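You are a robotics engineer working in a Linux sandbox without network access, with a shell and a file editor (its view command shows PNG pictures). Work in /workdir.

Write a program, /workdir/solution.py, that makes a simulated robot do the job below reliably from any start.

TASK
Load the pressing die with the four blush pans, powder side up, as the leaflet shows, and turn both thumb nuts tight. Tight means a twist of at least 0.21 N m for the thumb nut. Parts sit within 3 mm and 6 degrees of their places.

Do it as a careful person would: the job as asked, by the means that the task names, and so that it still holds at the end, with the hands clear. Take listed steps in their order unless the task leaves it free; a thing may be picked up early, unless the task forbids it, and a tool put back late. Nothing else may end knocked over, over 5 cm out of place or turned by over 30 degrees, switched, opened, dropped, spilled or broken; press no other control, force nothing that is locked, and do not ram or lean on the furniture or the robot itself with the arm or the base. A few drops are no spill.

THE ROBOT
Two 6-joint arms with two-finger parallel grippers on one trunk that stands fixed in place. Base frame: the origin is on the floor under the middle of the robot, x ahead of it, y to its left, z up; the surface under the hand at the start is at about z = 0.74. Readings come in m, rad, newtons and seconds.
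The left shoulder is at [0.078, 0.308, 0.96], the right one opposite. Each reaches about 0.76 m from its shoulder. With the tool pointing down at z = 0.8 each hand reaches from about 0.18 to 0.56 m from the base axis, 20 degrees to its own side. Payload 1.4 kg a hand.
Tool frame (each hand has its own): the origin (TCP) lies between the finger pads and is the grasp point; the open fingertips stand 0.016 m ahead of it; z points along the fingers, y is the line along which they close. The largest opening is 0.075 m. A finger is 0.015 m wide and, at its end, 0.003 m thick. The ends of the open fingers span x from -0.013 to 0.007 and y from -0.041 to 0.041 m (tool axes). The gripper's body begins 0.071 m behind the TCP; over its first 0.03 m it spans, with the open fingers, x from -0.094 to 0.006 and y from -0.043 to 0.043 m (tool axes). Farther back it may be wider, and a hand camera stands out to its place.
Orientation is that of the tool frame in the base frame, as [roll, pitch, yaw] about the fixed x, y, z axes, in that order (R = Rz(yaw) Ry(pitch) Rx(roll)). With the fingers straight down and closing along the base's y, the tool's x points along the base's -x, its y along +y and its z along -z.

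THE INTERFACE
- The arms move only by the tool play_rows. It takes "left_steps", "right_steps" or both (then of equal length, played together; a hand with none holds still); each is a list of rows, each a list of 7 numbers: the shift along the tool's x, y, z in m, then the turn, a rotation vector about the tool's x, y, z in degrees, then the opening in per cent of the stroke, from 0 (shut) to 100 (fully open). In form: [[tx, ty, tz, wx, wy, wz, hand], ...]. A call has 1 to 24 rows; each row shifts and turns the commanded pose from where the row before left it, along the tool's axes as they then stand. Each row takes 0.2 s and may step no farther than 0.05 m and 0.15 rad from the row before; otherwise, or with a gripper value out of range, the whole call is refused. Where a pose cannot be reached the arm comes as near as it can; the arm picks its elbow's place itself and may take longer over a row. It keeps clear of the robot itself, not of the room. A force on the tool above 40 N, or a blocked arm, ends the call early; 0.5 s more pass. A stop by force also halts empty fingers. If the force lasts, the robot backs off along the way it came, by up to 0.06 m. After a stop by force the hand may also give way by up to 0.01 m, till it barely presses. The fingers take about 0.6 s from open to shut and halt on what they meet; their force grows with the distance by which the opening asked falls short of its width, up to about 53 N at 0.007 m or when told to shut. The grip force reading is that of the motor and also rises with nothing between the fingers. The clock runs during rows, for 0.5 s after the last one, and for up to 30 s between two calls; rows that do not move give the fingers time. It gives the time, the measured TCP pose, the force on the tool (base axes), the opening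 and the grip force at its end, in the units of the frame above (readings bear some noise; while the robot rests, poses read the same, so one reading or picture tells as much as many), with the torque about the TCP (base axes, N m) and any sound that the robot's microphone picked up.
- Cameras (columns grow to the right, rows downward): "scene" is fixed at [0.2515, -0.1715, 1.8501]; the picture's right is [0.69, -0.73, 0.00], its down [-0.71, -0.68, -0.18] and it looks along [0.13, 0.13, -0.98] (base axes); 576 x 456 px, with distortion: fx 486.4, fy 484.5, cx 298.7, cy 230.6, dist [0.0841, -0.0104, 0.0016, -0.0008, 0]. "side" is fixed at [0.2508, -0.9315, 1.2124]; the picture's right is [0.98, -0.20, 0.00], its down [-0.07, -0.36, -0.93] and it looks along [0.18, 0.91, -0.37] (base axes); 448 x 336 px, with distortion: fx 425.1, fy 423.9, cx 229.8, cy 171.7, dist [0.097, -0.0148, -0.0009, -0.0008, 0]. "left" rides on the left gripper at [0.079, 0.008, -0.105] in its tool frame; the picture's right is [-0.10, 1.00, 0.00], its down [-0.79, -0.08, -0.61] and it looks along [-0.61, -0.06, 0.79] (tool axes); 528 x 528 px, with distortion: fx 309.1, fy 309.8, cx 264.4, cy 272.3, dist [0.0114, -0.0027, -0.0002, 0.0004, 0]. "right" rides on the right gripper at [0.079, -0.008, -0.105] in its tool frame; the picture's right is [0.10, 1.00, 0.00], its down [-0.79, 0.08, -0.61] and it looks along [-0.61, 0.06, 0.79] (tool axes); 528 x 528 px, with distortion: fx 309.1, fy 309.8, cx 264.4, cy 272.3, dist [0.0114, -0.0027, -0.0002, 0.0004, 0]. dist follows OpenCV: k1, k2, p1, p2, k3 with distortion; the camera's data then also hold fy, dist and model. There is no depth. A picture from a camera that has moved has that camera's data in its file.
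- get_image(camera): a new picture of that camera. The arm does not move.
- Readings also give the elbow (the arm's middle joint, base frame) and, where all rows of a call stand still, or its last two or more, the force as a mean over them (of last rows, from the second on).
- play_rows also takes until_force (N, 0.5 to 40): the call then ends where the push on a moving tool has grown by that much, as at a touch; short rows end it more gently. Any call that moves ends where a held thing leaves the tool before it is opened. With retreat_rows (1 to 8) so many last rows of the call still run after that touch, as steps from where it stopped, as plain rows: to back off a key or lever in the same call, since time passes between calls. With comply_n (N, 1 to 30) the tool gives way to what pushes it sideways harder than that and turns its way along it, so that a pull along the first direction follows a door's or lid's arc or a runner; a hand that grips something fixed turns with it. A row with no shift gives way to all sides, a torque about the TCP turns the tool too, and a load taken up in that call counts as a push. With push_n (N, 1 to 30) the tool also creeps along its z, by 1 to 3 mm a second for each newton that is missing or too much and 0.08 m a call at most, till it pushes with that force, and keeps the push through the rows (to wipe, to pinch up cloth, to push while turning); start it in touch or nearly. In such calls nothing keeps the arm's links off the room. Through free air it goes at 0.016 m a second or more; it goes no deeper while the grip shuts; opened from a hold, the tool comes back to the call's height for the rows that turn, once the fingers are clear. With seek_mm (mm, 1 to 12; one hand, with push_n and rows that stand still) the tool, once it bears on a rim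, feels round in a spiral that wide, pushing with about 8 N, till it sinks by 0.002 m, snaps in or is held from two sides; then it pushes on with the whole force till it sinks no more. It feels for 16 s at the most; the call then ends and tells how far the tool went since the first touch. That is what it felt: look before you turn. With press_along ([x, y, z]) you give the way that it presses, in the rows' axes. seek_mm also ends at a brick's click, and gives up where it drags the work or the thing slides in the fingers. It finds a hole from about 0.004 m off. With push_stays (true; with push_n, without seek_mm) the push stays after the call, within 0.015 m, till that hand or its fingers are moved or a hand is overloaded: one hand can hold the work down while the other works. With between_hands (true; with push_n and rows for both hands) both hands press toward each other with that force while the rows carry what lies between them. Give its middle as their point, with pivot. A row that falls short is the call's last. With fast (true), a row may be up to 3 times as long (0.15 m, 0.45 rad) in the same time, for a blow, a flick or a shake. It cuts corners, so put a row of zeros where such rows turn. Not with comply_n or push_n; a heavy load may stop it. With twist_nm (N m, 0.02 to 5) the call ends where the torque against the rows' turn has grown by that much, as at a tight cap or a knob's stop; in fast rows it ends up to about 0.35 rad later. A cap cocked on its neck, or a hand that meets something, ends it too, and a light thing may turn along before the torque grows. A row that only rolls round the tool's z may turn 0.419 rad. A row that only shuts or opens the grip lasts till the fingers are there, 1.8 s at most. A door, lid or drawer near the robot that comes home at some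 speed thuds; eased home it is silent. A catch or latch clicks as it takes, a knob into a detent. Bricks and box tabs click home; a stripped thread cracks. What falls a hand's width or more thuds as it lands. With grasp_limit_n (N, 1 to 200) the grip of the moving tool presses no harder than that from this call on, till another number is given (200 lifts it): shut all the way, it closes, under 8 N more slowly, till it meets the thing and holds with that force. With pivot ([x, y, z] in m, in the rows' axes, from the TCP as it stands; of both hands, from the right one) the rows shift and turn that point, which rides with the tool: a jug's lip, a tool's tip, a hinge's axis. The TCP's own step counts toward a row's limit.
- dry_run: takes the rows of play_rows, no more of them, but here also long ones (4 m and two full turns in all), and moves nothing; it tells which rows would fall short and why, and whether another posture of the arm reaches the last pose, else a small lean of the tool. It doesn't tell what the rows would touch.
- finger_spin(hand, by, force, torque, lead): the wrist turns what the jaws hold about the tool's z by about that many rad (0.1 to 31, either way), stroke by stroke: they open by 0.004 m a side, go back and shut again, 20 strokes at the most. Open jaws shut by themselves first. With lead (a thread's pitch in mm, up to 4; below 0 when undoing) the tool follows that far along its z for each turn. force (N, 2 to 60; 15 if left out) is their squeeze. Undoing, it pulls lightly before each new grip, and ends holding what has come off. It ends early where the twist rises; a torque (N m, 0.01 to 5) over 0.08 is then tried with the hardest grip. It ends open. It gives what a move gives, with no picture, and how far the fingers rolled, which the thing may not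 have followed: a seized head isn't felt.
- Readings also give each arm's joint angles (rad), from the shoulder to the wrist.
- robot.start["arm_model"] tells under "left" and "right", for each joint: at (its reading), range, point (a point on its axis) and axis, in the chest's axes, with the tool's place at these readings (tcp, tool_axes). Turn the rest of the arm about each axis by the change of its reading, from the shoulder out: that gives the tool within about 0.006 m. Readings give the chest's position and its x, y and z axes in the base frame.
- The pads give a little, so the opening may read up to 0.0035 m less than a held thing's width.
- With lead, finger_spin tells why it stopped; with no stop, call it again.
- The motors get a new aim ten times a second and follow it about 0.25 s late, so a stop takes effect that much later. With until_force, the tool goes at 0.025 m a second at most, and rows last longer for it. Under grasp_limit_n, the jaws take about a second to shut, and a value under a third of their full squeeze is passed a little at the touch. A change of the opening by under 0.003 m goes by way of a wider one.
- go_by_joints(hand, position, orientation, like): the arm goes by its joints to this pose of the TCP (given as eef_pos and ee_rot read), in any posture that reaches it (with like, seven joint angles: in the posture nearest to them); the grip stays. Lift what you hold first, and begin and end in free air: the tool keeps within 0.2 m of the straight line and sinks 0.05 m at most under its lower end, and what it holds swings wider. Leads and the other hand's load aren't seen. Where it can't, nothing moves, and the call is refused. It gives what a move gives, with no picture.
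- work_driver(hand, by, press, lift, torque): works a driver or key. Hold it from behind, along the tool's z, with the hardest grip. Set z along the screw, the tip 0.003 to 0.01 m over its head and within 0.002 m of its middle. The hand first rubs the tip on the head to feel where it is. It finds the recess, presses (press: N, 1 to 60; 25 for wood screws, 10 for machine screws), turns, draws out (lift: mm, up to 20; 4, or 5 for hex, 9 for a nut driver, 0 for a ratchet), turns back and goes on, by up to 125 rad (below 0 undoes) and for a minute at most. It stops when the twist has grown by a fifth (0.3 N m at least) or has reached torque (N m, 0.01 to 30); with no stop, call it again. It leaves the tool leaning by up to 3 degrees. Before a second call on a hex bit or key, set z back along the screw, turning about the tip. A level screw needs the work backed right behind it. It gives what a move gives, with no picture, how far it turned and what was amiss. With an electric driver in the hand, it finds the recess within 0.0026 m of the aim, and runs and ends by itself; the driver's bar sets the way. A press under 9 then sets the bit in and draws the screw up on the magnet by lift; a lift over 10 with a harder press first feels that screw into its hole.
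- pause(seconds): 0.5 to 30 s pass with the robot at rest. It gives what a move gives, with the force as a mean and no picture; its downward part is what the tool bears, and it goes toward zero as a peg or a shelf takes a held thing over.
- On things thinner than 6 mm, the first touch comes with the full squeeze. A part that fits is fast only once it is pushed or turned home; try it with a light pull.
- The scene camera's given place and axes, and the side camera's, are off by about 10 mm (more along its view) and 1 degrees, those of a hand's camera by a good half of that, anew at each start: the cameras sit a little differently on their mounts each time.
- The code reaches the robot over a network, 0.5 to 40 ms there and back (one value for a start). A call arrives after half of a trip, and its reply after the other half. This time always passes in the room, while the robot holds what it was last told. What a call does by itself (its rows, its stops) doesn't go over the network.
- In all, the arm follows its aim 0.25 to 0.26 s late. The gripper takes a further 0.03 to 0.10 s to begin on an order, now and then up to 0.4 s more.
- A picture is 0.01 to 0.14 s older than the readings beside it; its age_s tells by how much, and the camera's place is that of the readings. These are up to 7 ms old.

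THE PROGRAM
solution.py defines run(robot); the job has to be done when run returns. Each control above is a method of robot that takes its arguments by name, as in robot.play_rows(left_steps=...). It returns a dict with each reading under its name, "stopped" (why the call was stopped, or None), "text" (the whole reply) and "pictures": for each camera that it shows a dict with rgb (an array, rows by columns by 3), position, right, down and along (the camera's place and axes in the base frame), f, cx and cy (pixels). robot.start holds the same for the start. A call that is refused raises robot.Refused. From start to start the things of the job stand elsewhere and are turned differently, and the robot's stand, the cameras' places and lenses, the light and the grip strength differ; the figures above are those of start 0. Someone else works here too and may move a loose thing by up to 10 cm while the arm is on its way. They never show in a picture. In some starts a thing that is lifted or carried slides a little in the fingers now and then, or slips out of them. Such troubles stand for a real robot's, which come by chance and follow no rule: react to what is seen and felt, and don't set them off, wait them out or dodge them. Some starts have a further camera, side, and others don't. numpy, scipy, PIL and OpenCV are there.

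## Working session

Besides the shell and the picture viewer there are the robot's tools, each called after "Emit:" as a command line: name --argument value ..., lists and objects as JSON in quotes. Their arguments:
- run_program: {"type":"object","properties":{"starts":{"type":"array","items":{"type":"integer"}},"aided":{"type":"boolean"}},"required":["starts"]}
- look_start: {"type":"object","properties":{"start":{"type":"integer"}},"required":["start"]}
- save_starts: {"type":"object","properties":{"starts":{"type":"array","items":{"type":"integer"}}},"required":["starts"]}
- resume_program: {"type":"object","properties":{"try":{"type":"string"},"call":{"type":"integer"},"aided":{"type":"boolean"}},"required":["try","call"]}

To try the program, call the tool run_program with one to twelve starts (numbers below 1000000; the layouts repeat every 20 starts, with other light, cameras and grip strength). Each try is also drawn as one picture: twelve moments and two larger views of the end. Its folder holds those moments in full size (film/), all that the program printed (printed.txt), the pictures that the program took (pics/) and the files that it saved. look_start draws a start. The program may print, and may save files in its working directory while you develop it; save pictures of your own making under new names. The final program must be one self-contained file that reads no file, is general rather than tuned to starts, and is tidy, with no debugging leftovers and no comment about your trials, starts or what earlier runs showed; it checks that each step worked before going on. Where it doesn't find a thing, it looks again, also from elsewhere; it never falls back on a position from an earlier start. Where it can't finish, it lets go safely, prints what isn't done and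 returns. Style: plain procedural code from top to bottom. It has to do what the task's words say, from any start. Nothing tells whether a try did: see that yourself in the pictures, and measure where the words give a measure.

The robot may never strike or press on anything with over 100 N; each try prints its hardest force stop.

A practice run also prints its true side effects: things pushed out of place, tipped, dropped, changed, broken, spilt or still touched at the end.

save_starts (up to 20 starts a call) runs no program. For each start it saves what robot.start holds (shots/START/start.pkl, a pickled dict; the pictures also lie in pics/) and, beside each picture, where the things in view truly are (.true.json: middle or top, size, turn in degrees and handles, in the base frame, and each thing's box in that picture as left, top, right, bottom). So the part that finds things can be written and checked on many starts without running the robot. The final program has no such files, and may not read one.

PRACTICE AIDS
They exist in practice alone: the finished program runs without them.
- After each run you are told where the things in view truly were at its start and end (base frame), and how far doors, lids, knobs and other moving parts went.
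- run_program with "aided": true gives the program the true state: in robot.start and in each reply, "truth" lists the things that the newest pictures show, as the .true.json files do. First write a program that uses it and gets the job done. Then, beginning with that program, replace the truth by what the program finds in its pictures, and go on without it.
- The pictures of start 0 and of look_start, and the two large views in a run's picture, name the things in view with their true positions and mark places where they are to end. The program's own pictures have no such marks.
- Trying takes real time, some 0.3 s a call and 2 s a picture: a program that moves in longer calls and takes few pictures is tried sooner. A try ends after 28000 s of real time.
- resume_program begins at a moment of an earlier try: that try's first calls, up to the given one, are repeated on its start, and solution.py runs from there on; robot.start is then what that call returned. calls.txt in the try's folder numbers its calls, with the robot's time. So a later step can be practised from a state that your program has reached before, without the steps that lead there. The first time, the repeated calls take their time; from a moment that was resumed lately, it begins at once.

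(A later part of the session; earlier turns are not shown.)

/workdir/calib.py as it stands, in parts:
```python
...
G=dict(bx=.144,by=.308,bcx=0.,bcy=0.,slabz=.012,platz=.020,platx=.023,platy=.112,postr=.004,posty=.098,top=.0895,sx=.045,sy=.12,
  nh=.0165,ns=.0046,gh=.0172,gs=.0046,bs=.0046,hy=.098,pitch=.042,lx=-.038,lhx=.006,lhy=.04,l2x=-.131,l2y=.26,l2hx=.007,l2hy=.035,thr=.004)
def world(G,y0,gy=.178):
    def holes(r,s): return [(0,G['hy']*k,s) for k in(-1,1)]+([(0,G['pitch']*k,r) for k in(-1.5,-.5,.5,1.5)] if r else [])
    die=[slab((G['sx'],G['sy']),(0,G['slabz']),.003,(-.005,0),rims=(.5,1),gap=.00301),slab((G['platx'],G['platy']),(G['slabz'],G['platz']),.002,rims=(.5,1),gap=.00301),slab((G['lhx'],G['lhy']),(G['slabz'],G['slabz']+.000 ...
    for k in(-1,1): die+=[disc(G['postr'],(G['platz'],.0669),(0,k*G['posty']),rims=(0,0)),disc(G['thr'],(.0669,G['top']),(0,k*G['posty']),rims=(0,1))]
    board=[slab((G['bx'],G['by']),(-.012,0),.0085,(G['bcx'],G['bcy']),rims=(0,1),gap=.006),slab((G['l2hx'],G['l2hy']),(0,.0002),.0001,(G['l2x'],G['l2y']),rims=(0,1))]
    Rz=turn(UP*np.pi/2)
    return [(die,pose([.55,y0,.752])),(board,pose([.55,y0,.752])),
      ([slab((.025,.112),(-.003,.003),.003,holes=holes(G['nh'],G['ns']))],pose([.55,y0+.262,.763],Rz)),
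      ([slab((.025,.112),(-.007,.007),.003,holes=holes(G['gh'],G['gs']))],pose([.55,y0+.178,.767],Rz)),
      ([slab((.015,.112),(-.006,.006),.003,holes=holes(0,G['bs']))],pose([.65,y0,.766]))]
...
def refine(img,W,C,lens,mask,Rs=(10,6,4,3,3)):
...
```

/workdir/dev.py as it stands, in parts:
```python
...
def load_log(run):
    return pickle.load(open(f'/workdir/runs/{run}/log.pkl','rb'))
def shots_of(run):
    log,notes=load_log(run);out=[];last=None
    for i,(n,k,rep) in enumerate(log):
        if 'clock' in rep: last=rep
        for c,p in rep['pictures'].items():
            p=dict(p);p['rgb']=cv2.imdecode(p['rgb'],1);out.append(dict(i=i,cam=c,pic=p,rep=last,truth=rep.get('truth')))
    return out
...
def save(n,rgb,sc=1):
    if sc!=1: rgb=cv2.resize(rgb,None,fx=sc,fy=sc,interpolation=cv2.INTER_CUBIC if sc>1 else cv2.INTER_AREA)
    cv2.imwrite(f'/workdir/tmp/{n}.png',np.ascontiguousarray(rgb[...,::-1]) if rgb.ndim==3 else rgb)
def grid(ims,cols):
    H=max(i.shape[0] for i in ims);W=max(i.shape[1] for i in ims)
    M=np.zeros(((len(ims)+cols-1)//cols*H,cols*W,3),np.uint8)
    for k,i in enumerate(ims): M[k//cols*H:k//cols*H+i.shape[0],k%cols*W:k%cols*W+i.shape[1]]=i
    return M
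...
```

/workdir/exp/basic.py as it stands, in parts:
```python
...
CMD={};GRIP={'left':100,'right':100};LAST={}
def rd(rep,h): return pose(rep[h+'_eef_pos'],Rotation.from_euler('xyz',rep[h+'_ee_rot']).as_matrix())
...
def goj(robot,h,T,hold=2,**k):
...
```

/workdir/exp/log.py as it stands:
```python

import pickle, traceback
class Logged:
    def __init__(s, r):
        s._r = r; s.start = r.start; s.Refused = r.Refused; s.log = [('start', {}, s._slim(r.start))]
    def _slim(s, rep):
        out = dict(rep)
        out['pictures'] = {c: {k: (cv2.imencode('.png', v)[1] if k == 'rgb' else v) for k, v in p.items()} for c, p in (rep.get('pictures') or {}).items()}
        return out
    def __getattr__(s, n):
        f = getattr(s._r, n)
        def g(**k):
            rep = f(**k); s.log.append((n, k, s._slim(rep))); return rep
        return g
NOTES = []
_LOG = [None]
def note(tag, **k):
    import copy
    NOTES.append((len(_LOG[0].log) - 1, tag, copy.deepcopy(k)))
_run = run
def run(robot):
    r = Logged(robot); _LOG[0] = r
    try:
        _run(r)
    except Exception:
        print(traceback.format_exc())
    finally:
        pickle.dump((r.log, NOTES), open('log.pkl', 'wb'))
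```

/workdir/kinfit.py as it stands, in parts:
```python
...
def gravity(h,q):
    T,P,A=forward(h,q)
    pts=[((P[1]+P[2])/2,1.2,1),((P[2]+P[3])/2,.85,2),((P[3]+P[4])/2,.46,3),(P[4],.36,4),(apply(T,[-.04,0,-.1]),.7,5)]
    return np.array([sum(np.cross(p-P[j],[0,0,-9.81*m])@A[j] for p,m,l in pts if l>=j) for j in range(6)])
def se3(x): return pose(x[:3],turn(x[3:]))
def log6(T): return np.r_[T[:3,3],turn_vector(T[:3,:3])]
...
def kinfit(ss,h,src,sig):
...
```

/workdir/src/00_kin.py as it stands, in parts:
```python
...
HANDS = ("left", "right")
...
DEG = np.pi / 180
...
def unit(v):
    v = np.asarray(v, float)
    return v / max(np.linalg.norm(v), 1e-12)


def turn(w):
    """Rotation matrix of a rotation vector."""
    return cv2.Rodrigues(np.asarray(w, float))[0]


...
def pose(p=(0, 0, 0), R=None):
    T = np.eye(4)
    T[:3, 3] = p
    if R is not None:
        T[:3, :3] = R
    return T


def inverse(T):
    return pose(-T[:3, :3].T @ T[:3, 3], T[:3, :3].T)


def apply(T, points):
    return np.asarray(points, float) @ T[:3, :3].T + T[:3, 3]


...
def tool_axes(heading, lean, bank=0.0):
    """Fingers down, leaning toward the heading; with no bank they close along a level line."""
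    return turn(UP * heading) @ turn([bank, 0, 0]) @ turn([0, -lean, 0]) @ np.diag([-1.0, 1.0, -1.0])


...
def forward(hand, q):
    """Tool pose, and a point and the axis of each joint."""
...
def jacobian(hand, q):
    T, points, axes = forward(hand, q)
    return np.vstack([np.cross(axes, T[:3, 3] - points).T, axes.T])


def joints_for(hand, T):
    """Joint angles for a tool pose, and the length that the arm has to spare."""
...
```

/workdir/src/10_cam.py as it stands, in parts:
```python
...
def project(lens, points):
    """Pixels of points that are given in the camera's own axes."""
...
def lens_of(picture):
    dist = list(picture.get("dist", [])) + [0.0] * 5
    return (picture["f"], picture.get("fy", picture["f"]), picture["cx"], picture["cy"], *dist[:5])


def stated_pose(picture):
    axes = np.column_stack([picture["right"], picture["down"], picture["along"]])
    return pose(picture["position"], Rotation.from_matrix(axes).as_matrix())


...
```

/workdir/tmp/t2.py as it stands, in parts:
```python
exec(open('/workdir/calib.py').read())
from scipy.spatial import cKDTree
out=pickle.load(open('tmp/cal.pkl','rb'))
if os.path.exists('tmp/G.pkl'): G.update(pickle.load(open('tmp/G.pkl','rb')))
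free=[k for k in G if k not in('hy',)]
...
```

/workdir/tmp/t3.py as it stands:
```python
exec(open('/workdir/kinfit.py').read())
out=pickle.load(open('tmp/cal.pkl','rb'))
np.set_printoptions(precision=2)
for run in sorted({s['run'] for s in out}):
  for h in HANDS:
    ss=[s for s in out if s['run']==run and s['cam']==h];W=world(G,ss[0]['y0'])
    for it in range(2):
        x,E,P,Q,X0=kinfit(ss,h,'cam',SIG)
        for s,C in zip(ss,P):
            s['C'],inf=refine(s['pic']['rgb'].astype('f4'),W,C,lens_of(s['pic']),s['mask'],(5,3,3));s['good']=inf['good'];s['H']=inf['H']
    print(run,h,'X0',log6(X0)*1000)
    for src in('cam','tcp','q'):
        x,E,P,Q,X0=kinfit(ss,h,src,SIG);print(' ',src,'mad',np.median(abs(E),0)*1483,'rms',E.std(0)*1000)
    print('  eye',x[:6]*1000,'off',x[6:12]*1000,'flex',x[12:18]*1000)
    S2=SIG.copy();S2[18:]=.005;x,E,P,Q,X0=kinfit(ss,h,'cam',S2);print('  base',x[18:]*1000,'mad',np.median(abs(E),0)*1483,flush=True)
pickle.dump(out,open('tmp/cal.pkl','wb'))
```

View /workdir/tmp/a.png

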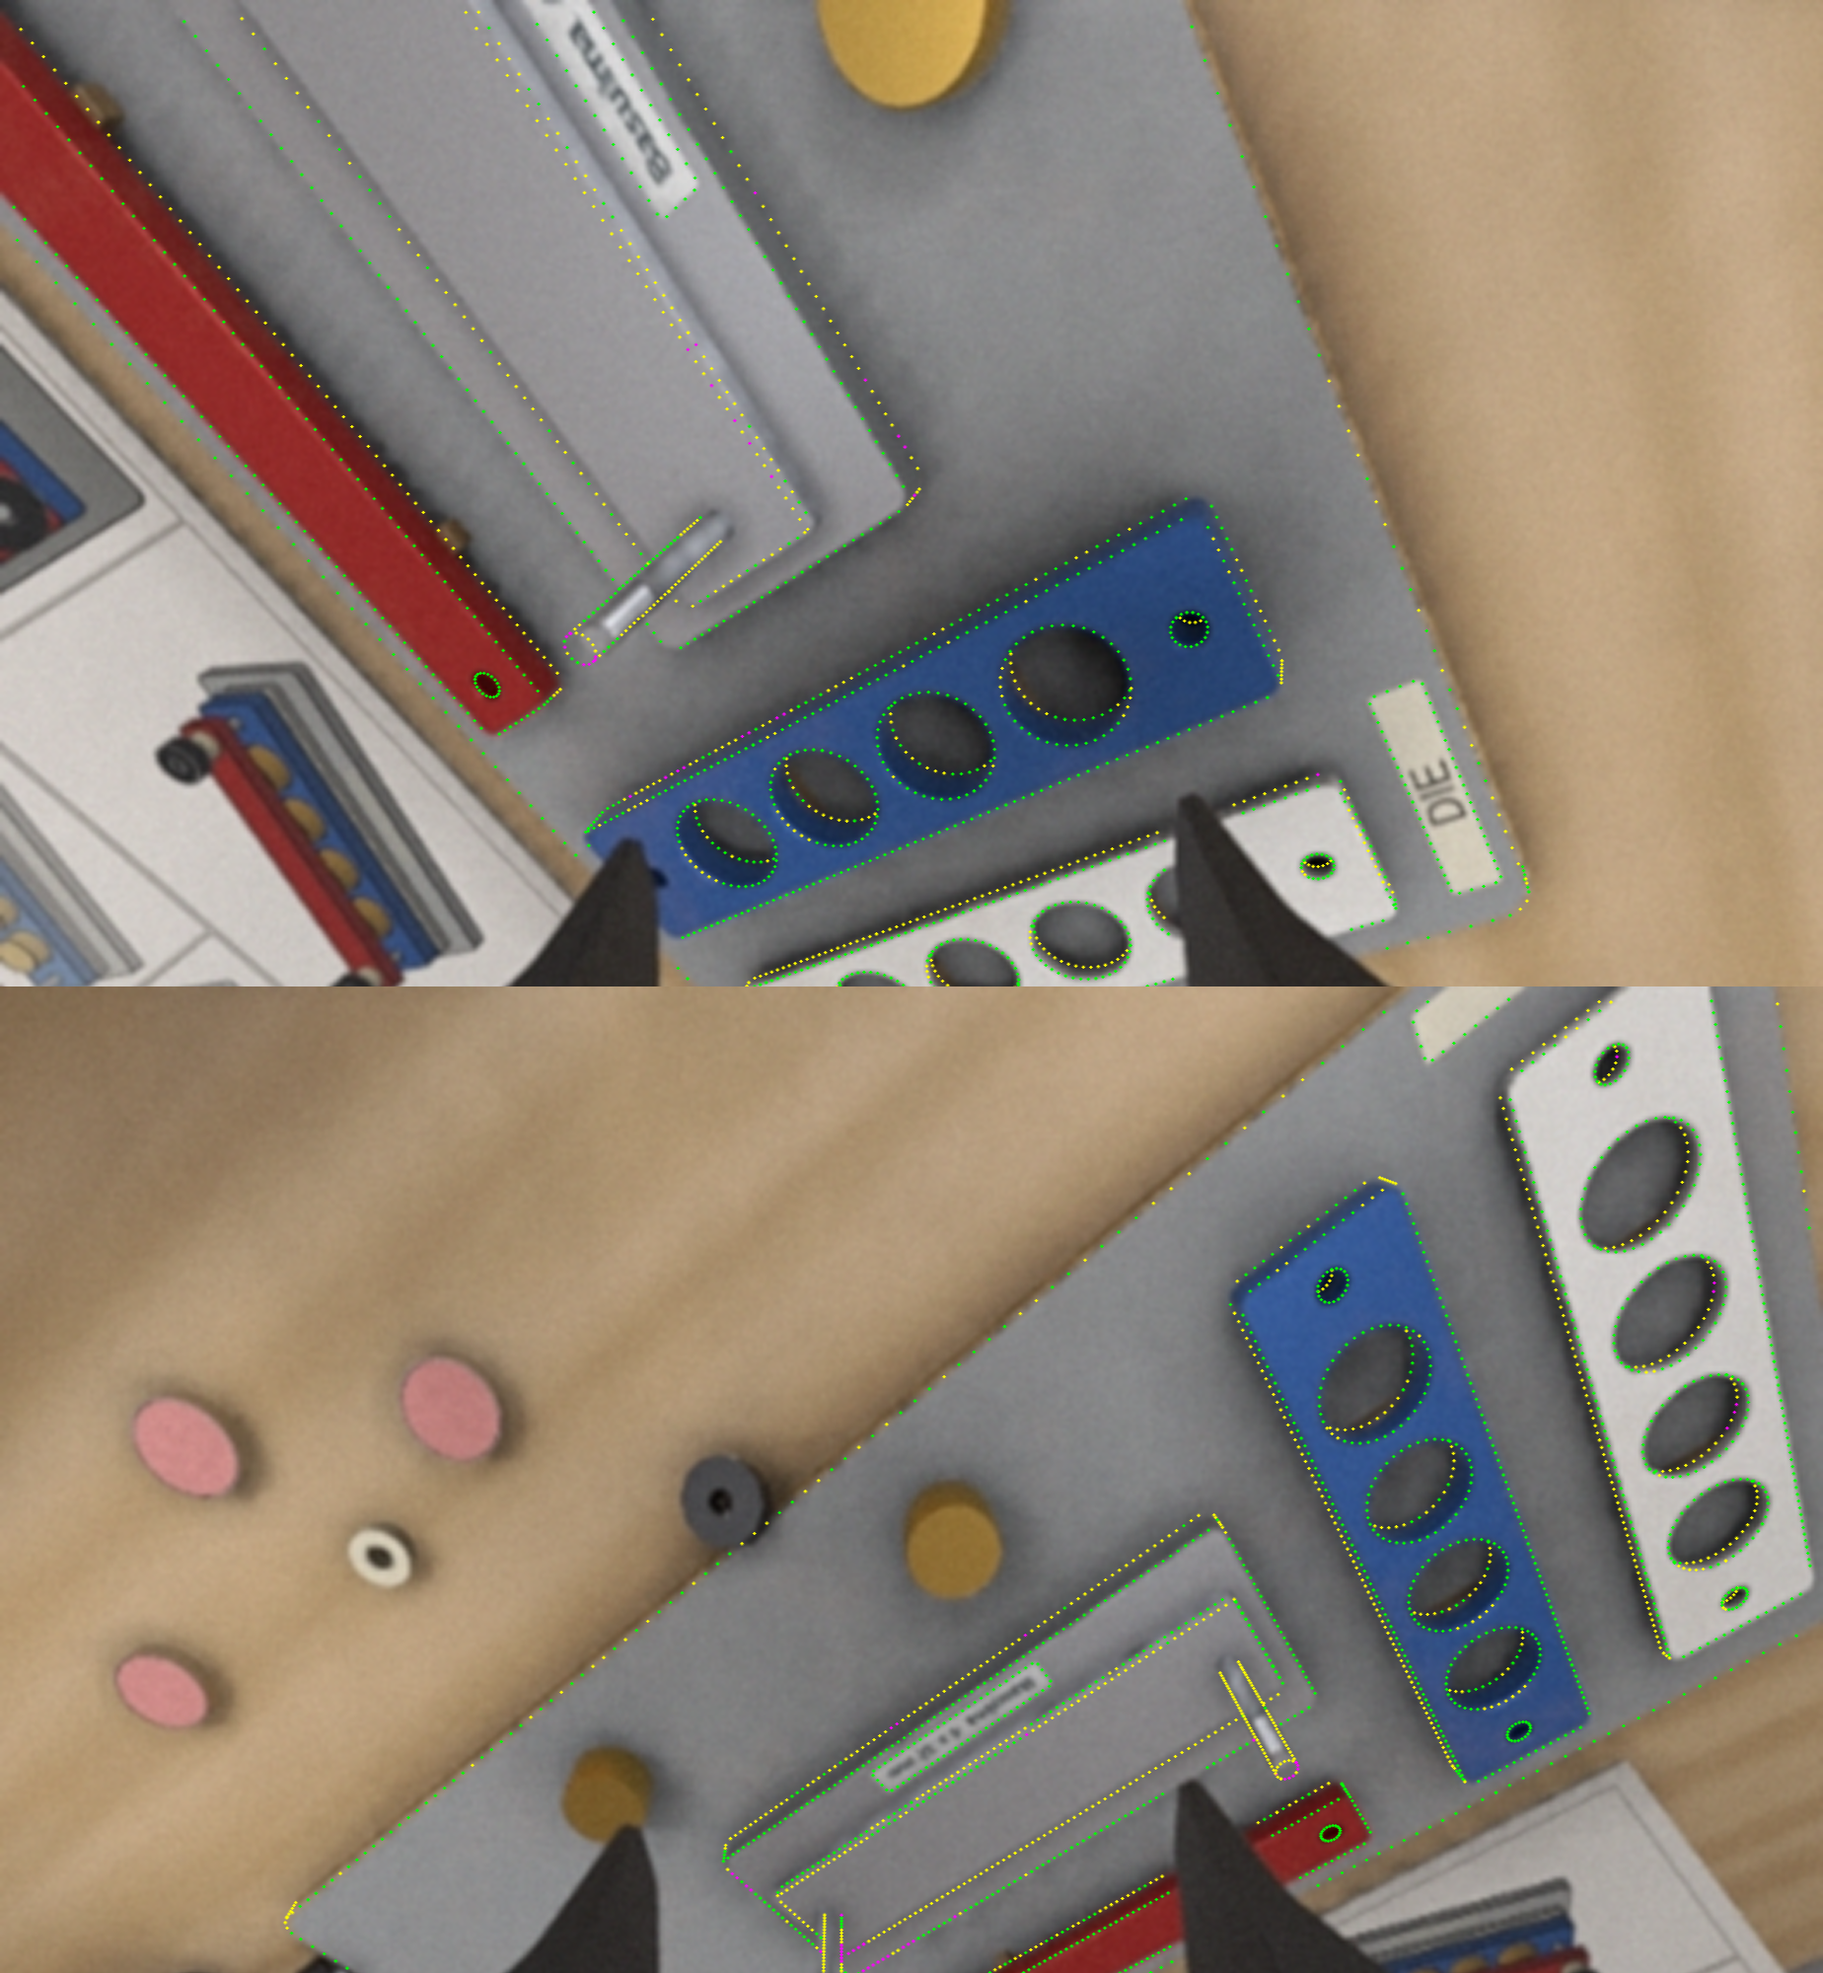

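```bash
cd /workdir; python3 - <<'E'
import re,pickle
s=open('calib.py').read()
s=s.replace("(0,G['slabz']),.003,(-.005,0)","(G['foot'],G['slabz']),.003,(0,0)").replace("return [(die,pose([.55,y0,.752]))","return [(die,pose([.545,y0,.752]))").replace("thr=.004)","thr=.004,foot=.001)")
open('calib.py','w').write(s)
G=pickle.load(open('tmp/G.pkl','rb'));G.update(lx=-.0345,platx=.023,platy=.112,platz=.020,postr=.004,thr=.004,posty=.098,top=.0895,foot=.001);pickle.dump(G,open('tmp/G.pkl','wb'))
E
sed -i 's/^near=.*//; s/^save(.*//' tmp/t2.py
export OMP_NUM_THREADS=1; python3 tmp/t2.py | tail -2; sed -i "s/for src in('cam','tcp','q')/for src in('cam','tcp')/" tmp/t3.py; python3 tmp/t3.py; python3 tmp/t2.py | tail -2
```

```text
{'bx': 144.15, 'by': 308.93, 'bcx': 0.33, 'bcy': -0.08, 'slabz': 13.84, 'platz': 21.55, 'platx': 23.03, 'platy': 111.67, 'postr': 4.04, 'posty': 98.04, 'top': 89.63, 'sx': 45.06, 'sy': 119.75, 'nh': 16.27, 'ns': 4.36, 'gh': 17.26, 'gs': 4.44, 'bs': 4.14, 'hy': 98.0, 'pitch': 42.09, 'lx': -34.55, 'lhx': 6.12, 'lhy': 40.11, 'l2x': -131.94, 'l2y': 260.27, 'l2hx': 6.61, 'l2hy': 35.3, 'thr': 3.87, 'foot': 0.99}
[0.3473 0.656  0.768  0.7983 0.827 ]
005_start2 left X0 [  79.59    7.77 -105.15 -496.95 -547.98 1601.36]
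  cam mad [0.73 1.17 0.88 2.03 3.44 2.86] rms [1.06 1.08 1.13 3.06 3.73 2.27]
  tcp mad [0.67 1.18 0.68 2.88 4.22 2.95] rms [1.11 1.12 1.12 3.39 4.97 2.35]
  eye [ -3.6    1.96  -2.23   5.95  13.1  -11.97] off [  1.08 -42.39  76.75 -49.32  -3.58   0.  ] flex [ -0.     1.9   -4.69 -12.83 -12.82   8.31]
  base [ 10.91   4.73  -2.23   5.12 -17.17  -1.04] mad [0.54 0.83 0.28 1.17 0.99 2.29]
005_start2 right X0 [  79.14   -8.16 -104.42 -533.94 -484.38 1414.88]
  cam mad [0.69 1.13 0.57 3.37 2.84 1.96] rms [1.28 1.31 1.03 4.36 4.58 2.58]
  tcp mad [0.84 1.18 0.4  3.56 2.37 1.91] rms [1.33 1.28 1.01 4.83 4.9  2.73]
  eye [ -0.29   1.6   15.42  -9.91 -15.09  26.97] off [ -18.59   26.86 -105.82   48.59  -15.64   -0.  ] flex [  0.    -0.98  16.02   0.83 -28.58   4.93]
  base [ 24.45  -3.95  -2.45  -0.66 -17.34   0.69] mad [0.51 0.43 0.41 1.11 1.2  2.42]
005_start20 left X0 [  79.44    8.36 -105.32 -495.84 -547.94 1600.02]
  cam mad [1.21 2.42 0.68 6.31 7.77 3.34] rms [1.72 2.67 1.71 8.1  7.99 3.66]
  tcp mad [1.42 3.2  0.54 4.79 8.91 2.94] rms [1.8  2.56 1.6  8.23 8.62 3.73]
  eye [ -1.22  -1.73  -9.61  -1.    24.24 -28.96] off [ 14.46 -70.    24.01 -67.01  12.85  -0.  ] flex [ -0.     3.42   8.08 -18.92   0.9   -1.01]
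  base [ -4.01   1.58   2.84  -0.03 -11.54   1.04] mad [0.52 0.7  0.68 1.64 2.12 1.9 ]
005_start20 right X0 [  81.06   -8.38 -103.42 -532.49 -484.27 1414.49]
  cam mad [1.2  2.64 2.07 2.78 9.73 2.98] rms [ 3.57  2.9   2.82  6.49 15.95  5.62]
  tcp mad [1.51 3.16 0.47 3.24 9.87 2.86] rms [ 3.6   3.09  2.41  6.9  17.11  5.53]
  eye [  0.18  11.71   5.26  -0.74 -12.7   44.8 ] off [   9.74 -115.11  152.55 -105.87    4.95   -0.  ] flex [ -0.     6.16 -12.39   7.47  -4.05  -5.11]
  base [-16.18   2.5    2.95   3.86   1.02  -1.01] mad [1.78 1.2  1.03 2.   2.93 2.8 ]
005_start25 left X0 [  78.94    8.08 -104.76 -495.97 -547.67 1602.72]
  cam mad [0.78 1.38 0.96 2.81 1.4  2.82] rms [0.97 2.06 1.95 4.44 2.2  2.45]
  tcp mad [0.82 1.51 0.81 3.29 1.38 3.05] rms [0.9  2.06 2.09 4.65 2.4  2.66]
  eye [ -2.22   2.06  -6.69   0.01  16.66 -26.  ] off [-7.79 37.17 17.39 55.11  7.46  0.  ] flex [  0.    -0.11 -13.53  25.53 -29.65   6.13]
  base [ 32.25  -1.82  -3.02  -1.18 -23.69  -0.9 ] mad [0.5  0.84 0.25 1.13 1.08 2.06]
005_start25 right X0 [  79.82   -7.6  -104.63 -532.79 -483.72 1416.68]
  cam mad [2.47 3.18 0.97 2.92 2.07 2.52] rms [3.34 3.2  3.31 5.33 4.54 3.73]
  tcp mad [1.69 2.56 0.98 4.09 2.97 2.04] rms [2.9  3.29 3.58 5.84 4.69 3.95]
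  eye [-13.04  -0.54  -6.81  -1.44  39.19 -48.07] off [  -8.06   86.89 -100.69  101.39   24.2    -0.  ] flex [  0.    -3.47   4.57 -12.77 -36.84  -2.88]
  base [ 31.96   1.76  -1.52   1.47 -19.05   1.03] mad [0.55 0.91 0.54 1.33 1.62 2.63]
{'bx': 144.16, 'by': 308.96, 'bcx': 0.35, 'bcy': -0.1, 'slabz': 13.8, 'platz': 21.56, 'platx': 23.06, 'platy': 111.7, 'postr': 4.04, 'posty': 98.03, 'top': 89.65, 'sx': 45.07, 'sy': 119.78, 'nh': 16.26, 'ns': 4.36, 'gh': 17.24, 'gs': 4.43, 'bs': 4.14, 'hy': 98.0, 'pitch': 42.09, 'lx': -34.54, 'lhx': 6.13, 'lhy': 40.1, 'l2x': -131.92, 'l2y': 260.25, 'l2hx': 6.62, 'l2hy': 35.28, 'thr': 3.84, 'foot': 0.18}
[0.3758 0.7227 0.7722 0.7995 0.8266]
```

```bash
cd /workdir; cat > kin2.py <<'E'
exec(open('/workdir/kinfit.py').read())
X0={'left':se3(np.array([79.3,8.0,-104.8,-496.2,-547.9,1601.3])/1000),'right':se3(np.array([79.3,-8.0,-104.8,-533.1,-484.1,1415.3])/1000)}
def prep(ss,h):
    Ds=[inverse(rd(s['rep'],h))@stated_pose(s['pic']) for s in ss];Xm=se3(np.mean([log6(D) for D in Ds],0))
    return [joints_for(h,stated_pose(s['pic'])@inverse(Xm))[0] for s in ss]
def skew(v): return np.array([[0,-v[2],v[1]],[v[2],0,-v[0]],[-v[1],v[0],0]])
def feats(h,q,names,qm):
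    # returns joint-space features (6,n) and task-space features (6,m)
    T,P,A=forward(h,q);g=gravity(h,q);F=[np.diag([.02,.06,.08,.08,.03,1e-6])];Tk=[np.zeros((6,0))]
    if 'flex' in names: F.append(np.diag(g*[0,.003,.005,.01,.02,.02]))
    if 'gain' in names: F.append(np.diag((q-qm)*.02))
    if 'sin' in names: F+= [np.diag(np.sin(q)*.02),np.diag(np.cos(q)*.02)]
    if 'sin2' in names: F+= [np.diag(np.sin(2*q)*.005),np.diag(np.cos(2*q)*.005)]
    if 'sign' in names: F.append(np.diag(np.tanh(g/.03)*.005))
    if 'cross' in names: F+=[np.eye(6)*(q[j]-qm[j])*.015 for j in range(6)]
    if 'len' in names:
        for d in(P[2]-P[1],P[3]-P[2],P[4]-P[3],P[1]-P[0],A[1]): Tk.append(np.r_[unit(d)*.005,0,0,0][:,None])
    if 'base' in names: Tk.append(np.eye(6)[:,:3]*.01)
    if 'baserot' in names: Tk.append(np.vstack([-skew(T[:3,3]-P[0]),np.eye(3)])*.02)
    if 'tcprot' in names: Tk.append(np.eye(6)[:,3:]*.04)
    if 'axes' in names:
        for j in range(1,6):
            Tk.append(np.vstack([-skew(T[:3,3]-P[j]),np.eye(3)])@unit(P[j+1]-P[j] if j<4 else np.cross(A[j],A[j-1]))[:,None]*.005)
    return np.hstack(F),np.hstack(Tk)
def fit(ss,h,names,Q,jn=.0012):
    qm=np.mean(Q,0);FT=[feats(h,q,names,qm) for q in Q];n=FT[0][0].shape[1];m=FT[0][1].shape[1];u=np.zeros(6+n+m);es=np.array([.007]*3+[.03]*3)
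    for it in range(8):
        A=np.eye(len(u));b=-u;E=[];cost=u@u/2;DQ=[];Cs=[]
        for s,q,(F,Tk) in zip(ss,Q,FT):
            qt=q+F@u[6:6+n];T=forward(h,qt)[0];d=Tk@u[6+n:];T=pose(T[:3,3]+d[:3],turn(d[3:])@T[:3,:3]);C=T@X0[h]@se3(u[:6]*es)
            R=C[:3,:3].T;M=np.block([[R,-R@skew(C[:3,3]-T[:3,3])],[np.zeros((3,3)),R]]);Jq=jacobian(h,qt)
            J=np.hstack([np.diag(es),M@Jq@F,M@Tk]);r=log6(inverse(C)@s['C'])
            Wt=np.linalg.inv(np.linalg.inv(s['H'])*4+M@Jq@Jq.T@M.T*jn**2+np.diag([1e-7]*3+[0]*3));c=r@Wt@r;w=10/(4+c)
            A+=w*J.T@Wt@J;b=b+w*J.T@Wt@r;cost+=5*np.log(1+c/4);E.append(np.linalg.solve(M,r));DQ.append(np.linalg.solve(Jq,E[-1]));Cs.append(C)
        u=u+np.linalg.solve(A,b)
    return u,np.array(E),cost+np.linalg.slogdet(A)[1]/2,np.array(DQ),Cs
E
cat > tmp/t6.py <<'E'
exec(open('/workdir/kin2.py').read())
out=pickle.load(open('tmp/cal.pkl','rb'));np.set_printoptions(precision=2)
sets=[]
for run in sorted({s['run'] for s in out}):
  for h in HANDS:
    ss=[s for s in out if s['run']==run and s['cam']==h and s['good']>.7];sets.append((ss,h,prep(ss,h)))
for names in ['','flex','gain','sin','len','base','tcprot','base tcprot','base baserot','base baserot len','base tcprot flex','base baserot flex','base tcprot sign','base tcprot flex sign','base tcprot gain','cross','cross base tcprot sign','base tcprot baserot len axes flex sign sin sin2']:
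    R=[fit(ss,h,names.split(),Q) for ss,h,Q in sets]
    print('%-30s'%names,np.array([r[2] for r in R]).round(0),np.median(abs(np.vstack([r[1] for r in R])),0)*1483,flush=True)
E
OMP_NUM_THREADS=1 python3 tmp/t6.py
```

```text
                               [279. 245. 434. 439. 359. 393.] [1.56 1.65 2.28 3.45 3.91 2.42]
flex                           [261. 230. 385. 399. 302. 355.] [1.07 1.48 1.32 3.95 4.41 2.53]
gain                           [264. 233. 376. 383. 277. 333.] [0.96 1.27 1.39 3.88 4.42 3.35]
sin                            [269. 235. 370. 381. 288. 330.] [0.89 1.23 1.38 3.69 4.18 3.23]
len                            [229. 204. 271. 276. 273. 252.] [0.75 1.33 0.91 2.69 2.6  2.39]
base                           [218. 179. 183. 174. 219. 219.] [0.71 0.89 0.85 2.69 2.72 2.4 ]
tcprot                         [245. 240. 379. 431. 364. 387.] [1.51 1.54 1.75 2.52 2.52 2.19]
base tcprot                    [197. 165. 159. 183. 181. 179.] [0.51 0.89 0.73 1.47 2.11 2.06]
base baserot                   [164. 145. 158. 178. 162. 165.] [0.52 0.84 0.47 1.76 1.76 2.2 ]
base baserot len               [167. 150. 161. 177. 163. 170.] [0.54 0.77 0.38 1.78 1.65 2.19]
base tcprot flex               [194. 167. 155. 180. 176. 184.] [0.49 0.89 0.66 1.22 1.89 2.07]
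base baserot flex              [156. 145. 151. 176. 154. 168.] [0.5  0.82 0.42 1.1  1.64 2.27]
base tcprot sign               [195. 166. 155. 176. 176. 181.] [0.57 0.88 0.74 1.36 2.   2.1 ]
base tcprot flex sign          [192. 166. 153. 179. 172. 186.] [0.53 0.88 0.63 1.3  1.77 2.04]
base tcprot gain               [201. 179. 164. 184. 178. 191.] [0.48 0.81 0.62 1.31 1.8  1.93]
cross                          [215. 210. 282. 312. 216. 261.] [0.65 0.7  0.48 1.35 1.73 2.  ]
cross base tcprot sign         [215. 198. 211. 215. 210. 217.] [0.41 0.62 0.34 0.93 1.2  1.76]
base tcprot baserot len axes flex sign sin sin2 [193. 177. 187. 199. 188. 193.] [0.5  0.66 0.36 0.97 1.26 1.51]
```

```bash
cd /workdir; cat > tmp/t7.py <<'E'
exec(open('/workdir/kin2.py').read())
out=pickle.load(open('tmp/cal.pkl','rb'));np.set_printoptions(precision=1)
N='base baserot flex'.split()
for run in sorted({s['run'] for s in out}):
  log,notes=load_log(run)
  for h in HANDS:
    ss=[s for s in out if s['run']==run and s['cam']==h];Q=prep(ss,h);W=world(G,ss[0]['y0'])
    u,E,c,DQ,Cs=fit(ss,h,N,Q)
    for s,C in zip(ss,Cs):
        s['C'],inf=refine(s['pic']['rgb'].astype('f4'),W,C,lens_of(s['pic']),s['mask'],(4,3,3));s['good']=inf['good'];s['H']=inf['H']
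    Q2=[joints_for(h,rd(s['rep'],h))[0] for s in ss];Q3=[np.delete(s['rep'][h+'_joint angles'],2) for s in ss]
    cm=[(i,joints_for(h,k['T'])[0]) for i,t,k in notes if k['h']==h]
    Qc=[[q for i,q in cm if i<s['i']][-1] for s in ss];Qp=[[q for i,q in cm if i<s['i']][-2] for s in ss]
    print(run,h,'min good %.2f'%min(s['good'] for s in ss),[round(fit(ss,h,N,q)[2]) for q in(Q,Q2,Q3,Qc,(np.array(Q)+Q2+Q3)/3)])
    u,E,c,DQ,Cs=fit(ss,h,N,Q);sg=np.sign(np.array(Qc)-Qp)
    print('  off',u[6:12]*[20,60,80,80,30,0],'flex',u[12:18]*[0,3,5,10,20,20],'base',u[18:21]*10,u[21:]*20,'eye',u[:3]*7,u[3:6]*30)
    print('  dq std',DQ.std(0)*1000,'dir',(DQ*sg).mean(0)*1000,'cam-q',(np.array(Q)-Q3).std(0)*1000,'tcp-q',(np.array(Q2)-Q3).std(0)*1000,'cam-tcp',(np.array(Q2)-Q).std(0)*1000)
    print('  rep j1',DQ[4:11,0]*1000,'j5',DQ[4:11,4]*1000,'j6',DQ[4:11,5]*1000,'pos std',E[4:11,:3].std(0)*1000)
pickle.dump(out,open('tmp/cal.pkl','wb'))
E
OMP_NUM_THREADS=1 python3 tmp/t7.py
```

```text
005_start2 left min good 0.73 [156, 162, 167, 312, 156]
  off [ -2.7  -2.5  11.8 -28.  -13.7   0. ] flex [ 0.   0.8 -0.3  5.  14.5 24.5] base [-4.7 -0.  -1.2] [  5.5 -17.1   2.3] eye [-2.2 -0.6  0.4] [ 5.2 10.8 -9.9]
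  dq std [1.8 3.7 6.7 4.7 1.1 1.2] dir [-1.1 -0.9 -1.5 -0.  -0.1 -0.1] cam-q [1.1 1.5 3.  2.  1.2 0.9] tcp-q [0.6 0.8 1.4 1.2 1.  0.9] cam-tcp [1.  1.4 3.  1.9 1.1 1.2]
  rep j1 [ 1.8 -0.8 -0.8 -2.6 -0.8 -0.2 -1.9] j5 [-0.2 -0.6 -0.6 -0.2 -1.1 -0.6 -0.7] j6 [-1.1 -0.6 -0.4 -1.  -0.  -0.  -0.9] pos std [0.3 0.5 0.2]
005_start2 right min good 0.65 [147, 151, 154, 281, 146]
  off [ 10.1   6.3  -2.4  41.3 -21.    0. ] flex [ 0.   0.6  1.4  5.9 15.2 11.9] base [ 8.8 -3.2 -1.8] [ -0.2 -17.9 -14. ] eye [ 1.7  1.6 15. ] [ -9.5 -26.9  38.6]
  dq std [1.9 3.6 6.7 4.7 1.6 1.7] dir [-0.8  0.3 -0.4 -0.2 -0.2 -0. ] cam-q [0.6 1.6 2.7 1.3 0.8 0.7] tcp-q [0.6 1.1 1.8 1.4 0.9 0.8] cam-tcp [0.6 2.  3.6 1.9 0.8 0.8]
  rep j1 [-1.6  1.   1.6  3.8  1.6  0.5  1.2] j5 [ 0.2  0.7  0.8  2.6  1.1 -0.4  0.8] j6 [-0.7  0.2  0.3  1.4  1.5 -0.5 -0.9] pos std [0.3 0.5 0.2]
005_start20 left min good 0.74 [156, 155, 168, 307, 154]
  off [  3.7   6.1 -15.3 -42.6   4.9   0. ] flex [ 0.   0.7  0.9  4.3 16.5 15.5] base [-14.2   1.   -1.2] [  0.7 -13.9   0.1] eye [ 1.7 -3.3 -6.2] [  1.6  16.2 -28.6]
  dq std [1.9 3.5 7.  4.5 2.  1.6] dir [-1.  -1.6 -2.1  0.1 -0.3 -0.5] cam-q [0.9 2.4 3.8 2.3 0.9 1.2] tcp-q [0.6 1.1 2.  1.8 0.8 0.9] cam-tcp [0.9 2.5 4.1 2.7 1.  1.3]
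  rep j1 [-2.  -0.4 -0.2  0.7 -1.1 -1.3 -0.2] j5 [-0.4  1.1 -0.6  0.2 -1.1 -0.9  0.7] j6 [-1.7  0.7 -1.  -1.  -0.7 -0.1 -0.5] pos std [0.3 0.3 0.1]
005_start20 right min good 0.74 [183, 188, 191, 325, 183]
  off [ 12.1  -4.5   3.3 -83.   -1.    0. ] flex [ 0.   0.6 -0.4  3.5 14.9 11. ] base [-21.   -4.4   2.8] [ 0.2 -7.  -5.5] eye [-0.6  6.3  9.7] [ -1.1 -14.4  42.4]
  dq std [ 2.6  5.5 10.2  6.8  2.2  1.5] dir [-1.4 -2.6 -4.7 -2.8 -0.7  0.3] cam-q [1.4 1.4 2.4 1.2 0.7 1.1] tcp-q [0.6 1.1 1.6 1.5 0.8 0.8] cam-tcp [1.4 1.5 2.8 1.6 0.7 1.3]
  rep j1 [-1.2  0.6 -3.3 -1.3 -1.1 -2.1  0. ] j5 [ 0.  -1.3 -0.9 -0.1 -0.8 -0.  -0.3] j6 [ 0.2 -1.1 -0.6  0.  -0.2  0.5 -0.7] pos std [0.2 0.5 0.1]
005_start25 left min good 0.73 [154, 162, 169, 332, 156]
  off [-8.2 12.9 -7.5 48.9  4.1  0. ] flex [ 0.   0.6  1.8  5.4 18.3 26.6] base [10.3 -0.4 -3. ] [ -0.5 -24.2  -7.5] eye [-2.9  2.4 -7. ] [  2.7  20.7 -30.8]
  dq std [1.8 3.2 5.6 3.8 1.  1.1] dir [-1.1 -1.1 -2.  -0.4 -0.2 -0.6] cam-q [0.9 1.6 2.7 1.8 0.7 0.9] tcp-q [0.8 0.9 1.4 1.2 0.7 0.9] cam-tcp [0.7 1.7 3.1 2.4 0.9 1. ]
  rep j1 [3.2 0.9 1.4 0.2 0.  0.1 2.9] j5 [0.4 0.7 0.4 1.2 0.7 0.4 1. ] j6 [ 0.5  0.7  0.2 -0.3  0.5  0.6  0.8] pos std [0.3 0.4 0.3]
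005_start25 right min good 0.30 [181, 182, 196, 332, 183]
  off [  8.   22.5 -13.7  66.7  16.8  -0. ] flex [ 0.   0.2  2.9  2.7 13.7 -3.4] base [15.3  0.2  0.1] [  2.1 -22.8  -4.3] eye [-11.1  -2.9  -9.1] [ -0.6  29.4 -35.2]
  dq std [ 4.1 19.1 37.2 25.   5.4  4.3] dir [-0.2  2.2  2.7  2.1  1.  -0.8] cam-q [0.9 1.9 3.6 1.9 0.8 0.8] tcp-q [0.6 1.1 2.  1.6 0.9 0.8] cam-tcp [0.8 1.8 3.6 2.2 0.6 1. ]
  rep j1 [1.3 1.6 2.1 1.1 1.7 2.6 1.8] j5 [1.6 2.  1.9 2.3 1.4 1.8 1.7] j6 [1.8 2.3 2.2 2.2 3.1 2.8 2.3] pos std [0.1 0.2 0.2]
```

```bash
cd /workdir; python3 - <<'E'
s=open('exp/log.py').read()
s=s.replace("_run = run\n","""_run = run
_print = print
_TXT = []
def print(*a, **k):
    _TXT.append('[%d] ' % (len(_LOG[0].log) - 1) + ' '.join(str(x) for x in a))
""").replace("        print(traceback.format_exc())","        print(traceback.format_exc())").replace("        pickle.dump((r.log","        open('out.txt', 'w').write('\\n'.join(_TXT) + '\\n'); _print('\\n'.join(_TXT[-1:])[-600:])\n        pickle.dump((r.log")
open('exp/log.py','w').write(s)
E
cat > exp/e3.py <<'E'
def run(robot):
    for h in HANDS: CMD[h]=rd(robot.start,h)
    goj(robot,'right',pose([0.40,-0.2,0.92],tool_axes(0,0)))
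    goj(robot,'left',pose([0.40,0.10,1.06],tool_axes(-90*DEG,50*DEG)))
    for hd,g in((0,100),(0,45),(0,0),(-45,45),(-80,45),(45,45),(90,45),(90,100),(90,0),(135,45)):
        GRIP['right']=g
        R=tool_axes(hd*DEG,0)
        goj(robot,'right',pose(np.array([0.40,-0.06,0.90])+R@[.02,0,0],R),hold=5);robot.get_image(camera='left')
    GRIP['right']=100
    goj(robot,'right',pose([0.40,-0.3,0.92],tool_axes(0,0)))
    goj(robot,'right',pose([0.53,-0.23,0.82],tool_axes(10*DEG,20*DEG)));robot.get_image(camera='right')
    goj(robot,'right',pose([0.40,-0.3,0.92],tool_axes(0,0)))
    goj(robot,'left',pose([0.40,0.2,0.92],tool_axes(0,20*DEG)))
    for p in([.42,.268],[.38,.14],[.39,.04]):
        goj(robot,'left',pose([*p,0.805],tool_axes(0,40*DEG)));robot.get_image(camera='left')
E
cat src/00_kin.py exp/basic.py exp/e3.py exp/log.py > solution.py
```

```text
(no output)
```

Emit:
run_program --starts '[2]' --aided true

```text
start 2: the program ran to its end; ended at 60 s after 35 calls; force stops 0; side effects: none; picture: runs/006_start2/film.png
truly, at the start (base frame, m): nest plate middle [0.55, 0.352, 0.763], turned 0.0 degrees; guide plate middle [0.55, 0.268, 0.767], turned 0.0 degrees; pressure bar middle [0.65, 0.09, 0.766], turned -90.0 degrees; blush pan middle [0.752, -0.216, 0.745], turned 113.0 degrees; brass punch middle [0.65, -0.207, 0.765], turned 180.0 degrees; blush pan middle [0.346, 0.041, 0.745], turned 113.0 degrees; brass punch middle [0.433, -0.196, 0.765], turned -147.0 degrees; blush pan middle [0.312, -0.043, 0.745], turned -14.0 degrees; brass punch middle [0.425, -0.089, 0.765], turned -112.0 degrees; blush pan middle [0.612, -0.103, 0.757], turned 45.0 degrees; brass punch middle [0.515, -0.246, 0.756], turned 1.0 degrees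; thrust collar middle [0.238, 0.024, 0.745], turned -7.0 degrees; thrust collar middle [0.33, 0.14, 0.745], turned 43.0 degrees; thumb nut middle [0.414, 0.031, 0.76], turned 57.0 degrees; thumb nut middle [0.375, 0.268, 0.748], turned -169.0 degrees; die base middle [0.545, 0.09, 0.797], turned -90.0 degrees
truly, at the end (base frame, m): nest plate middle [0.55, 0.352, 0.763], turned 0.0 degrees; guide plate middle [0.55, 0.268, 0.767], turned 0.0 degrees; pressure bar middle [0.65, 0.09, 0.766], turned -90.0 degrees; blush pan middle [0.752, -0.216, 0.745], turned 113.0 degrees; brass punch middle [0.65, -0.207, 0.765], turned 180.0 degrees; blush pan middle [0.346, 0.041, 0.745], turned 113.0 degrees; brass punch middle [0.433, -0.196, 0.765], turned -147.0 degrees; blush pan middle [0.312, -0.043, 0.745], turned -14.0 degrees; brass punch middle [0.425, -0.089, 0.765], turned -112.0 degrees; blush pan middle [0.612, -0.103, 0.757], turned 45.0 degrees; brass punch middle [0.515, -0.246, 0.756], turned 1.0 degrees; thrust collar middle [0.238, 0.024, 0.745], turned -7.0 degrees; thrust collar middle [0.33, 0.14, 0.745], turned 43.0 degrees; thumb nut middle [0.414, 0.031, 0.76], turned 57.0 degrees; thumb nut middle [0.375, 0.268, 0.748], turned -169.0 degrees; die base middle [0.545, 0.09, 0.797], turned -90.0 degrees
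[34] left 59.7 err mm [ 0.1 -1.2  1.6] deg [-0.33  0.12 -0.37] dq [-1. -4. -1.  1. -9. -4.] F [-0.2, 1.2, 0.4] None spare 0.202
```

```bash
cd /workdir; cat > tmp/g1.py <<'E'
exec(open('/workdir/kin2.py').read())
out=pickle.load(open('/workdir/tmp/cal.pkl','rb'))
N='base baserot flex'.split();U={}
for run in sorted({s['run'] for s in out}):
  for h in HANDS:
    ss=[s for s in out if s['run']==run and s['cam']==h and s['good']>.64];U[run,h]=fit(ss,h,N,prep(ss,h))[0]
def tool(run,h,rep):
    u=U[run,h];q=joints_for(h,rd(rep,h))[0];F,Tk=feats(h,q,N,0);T=forward(h,q+F@u[6:18])[0];d=Tk@u[18:];return pose(T[:3,3]+d[:3],turn(d[3:])@T[:3,:3])
def eye(run,h): return X0[h]@se3(U[run,h][:6]*([.007]*3+[.03]*3))
def gam(im,g=.5): return (255*(im/255)**g).astype('u1')
E
cat > tmp/t.py <<'E'
exec(open('/workdir/tmp/g1.py').read())
S=shots_of('006_start2')[4:]
ims=[]
for k in(0,4,6,7):
    s=S[k];C=tool('005_start2','left',s['rep'])@eye('005_start2','left');T=tool('005_start2','right',s['rep']);e=apply(inverse(T),C[:3,3]);print(e,s['rep']['right_finger_gap'])
    ims.append(cv2.resize(gam(s['pic']['rgb'][:330,100:430][::-1,::-1]),None,fx=2,fy=2,interpolation=cv2.INTER_CUBIC))
save('a',grid(ims,2))
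E
python3 tmp/t.py
```

```text
[-0.0162  0.2958 -0.1676] 0.075
[ 0.2708  0.048  -0.1733] 0.0339
[-0.3145  0.0063 -0.1745] 0.0339
[-0.3147  0.0069 -0.173 ] 0.075
```

View /workdir/tmp/a.png

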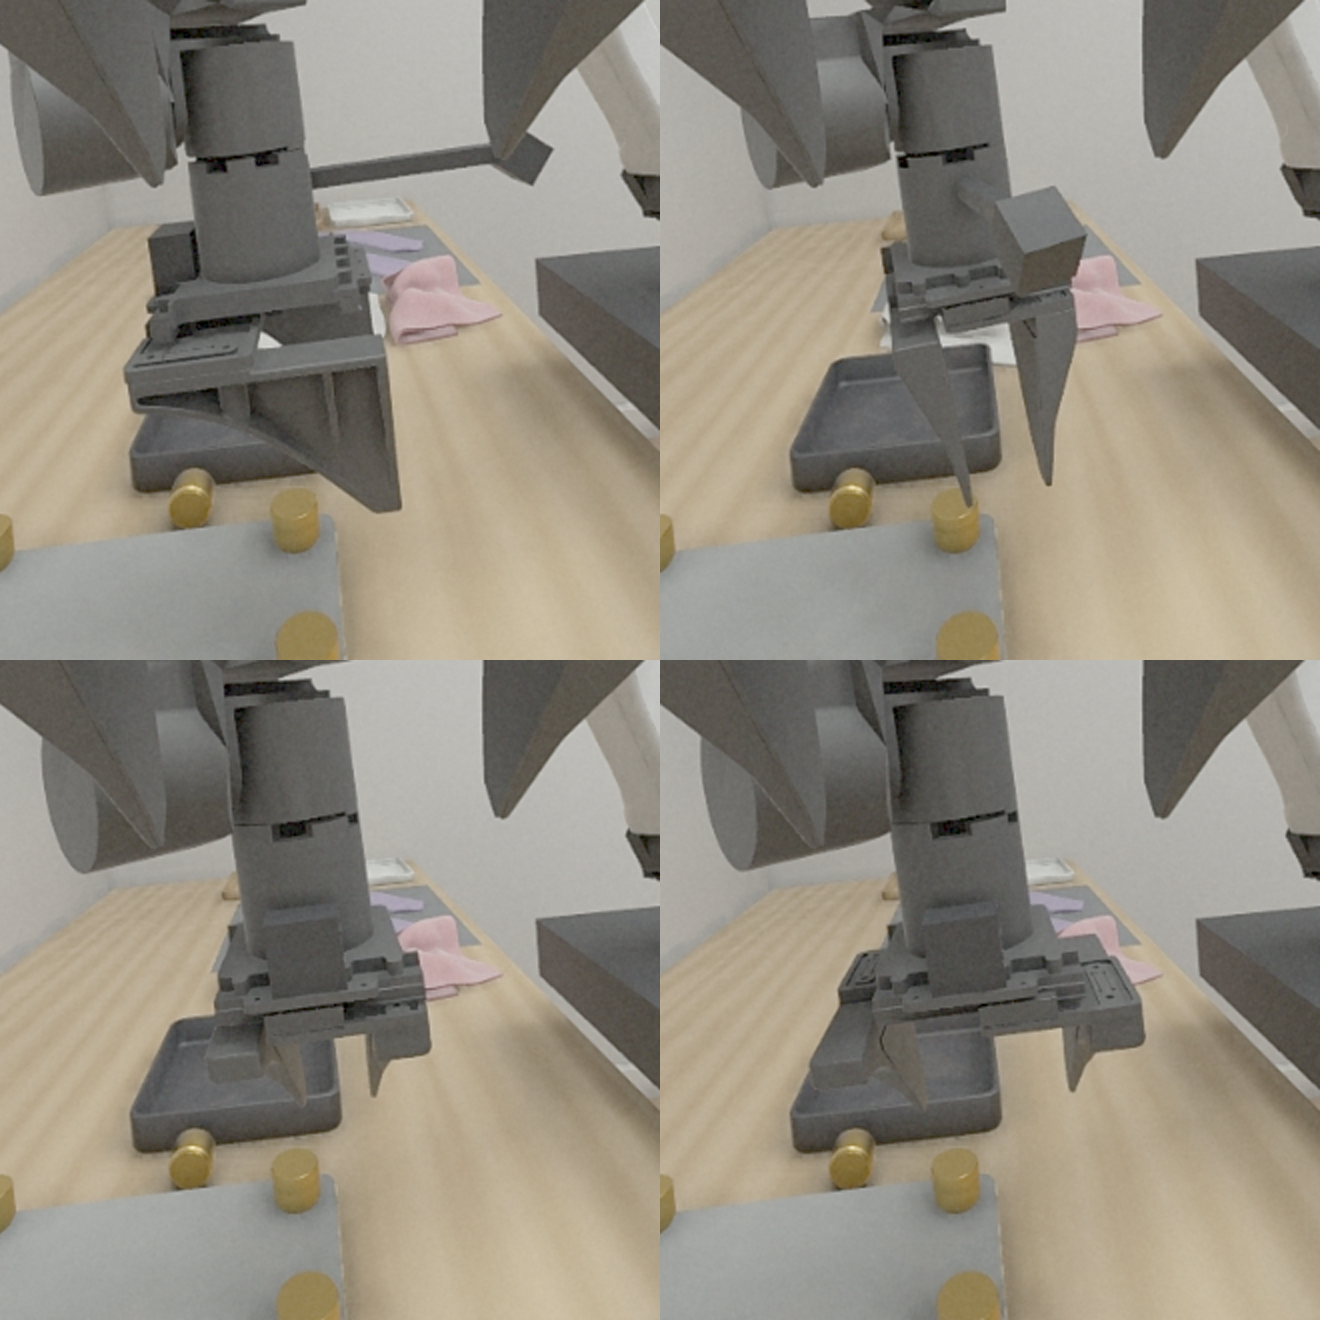

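```bash
cd /workdir; cat > tmp/t.py <<'E'
exec(open('/workdir/tmp/g1.py').read())
S=shots_of('006_start2')[4:]
ims=[]
for k,ax,c,(a0,a1),(z0,z1),res in((2,1,0.0,(-.11,.11),(-.14,.03),.00025),(1,1,0.019,(-.11,.02),(-.08,.03),.00016),(4,0,.005,(-.07,.07),(-.08,.03),.00016),(7,0,-.09,(-.08,.08),(-.12,.0),.00018)):
    s=S[k];C=tool('005_start2','left',s['rep'])@eye('005_start2','left');T=tool('005_start2','right',s['rep'])
    A,Z=np.meshgrid(np.arange(a0,a1,res),np.arange(z0,z1,res));P=np.stack([A,0*A+c,Z] if ax else [0*A+c,A,Z],-1)
    im=gam(cv2.remap(s['pic']['rgb'],project(lens_of(s['pic']),apply(inverse(C)@T,P)).astype('f4'),None,cv2.INTER_CUBIC))
    for a in np.arange(a0,a1,.01):
        cv2.putText(im,'%d'%round(a*1000),(int((a-a0)/res)-10,12),0,.4,(255,255,0),1)
        for z in np.arange(z0,z1,.01):
            cv2.drawMarker(im,(int(round((a-a0)/res)),int(round((z-z0)/res))),(255,0,0) if abs(a)<1e-6 or abs(z)<1e-6 else (0,255,255),0,5)
            cv2.putText(im,'%d'%round(z*1000),(3,int((z-z0)/res)+4),0,.4,(255,255,0),1)
    ims.append(im)
save('a',grid(ims,2))
save('b',grid([cv2.resize(gam(s['pic']['rgb'][20:250,140:370][::-1,::-1],.7),None,fx=2,fy=2,interpolation=cv2.INTER_CUBIC) for s in S[10:]],4))
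E
python3 tmp/t.py
```

```text
(no output)
```

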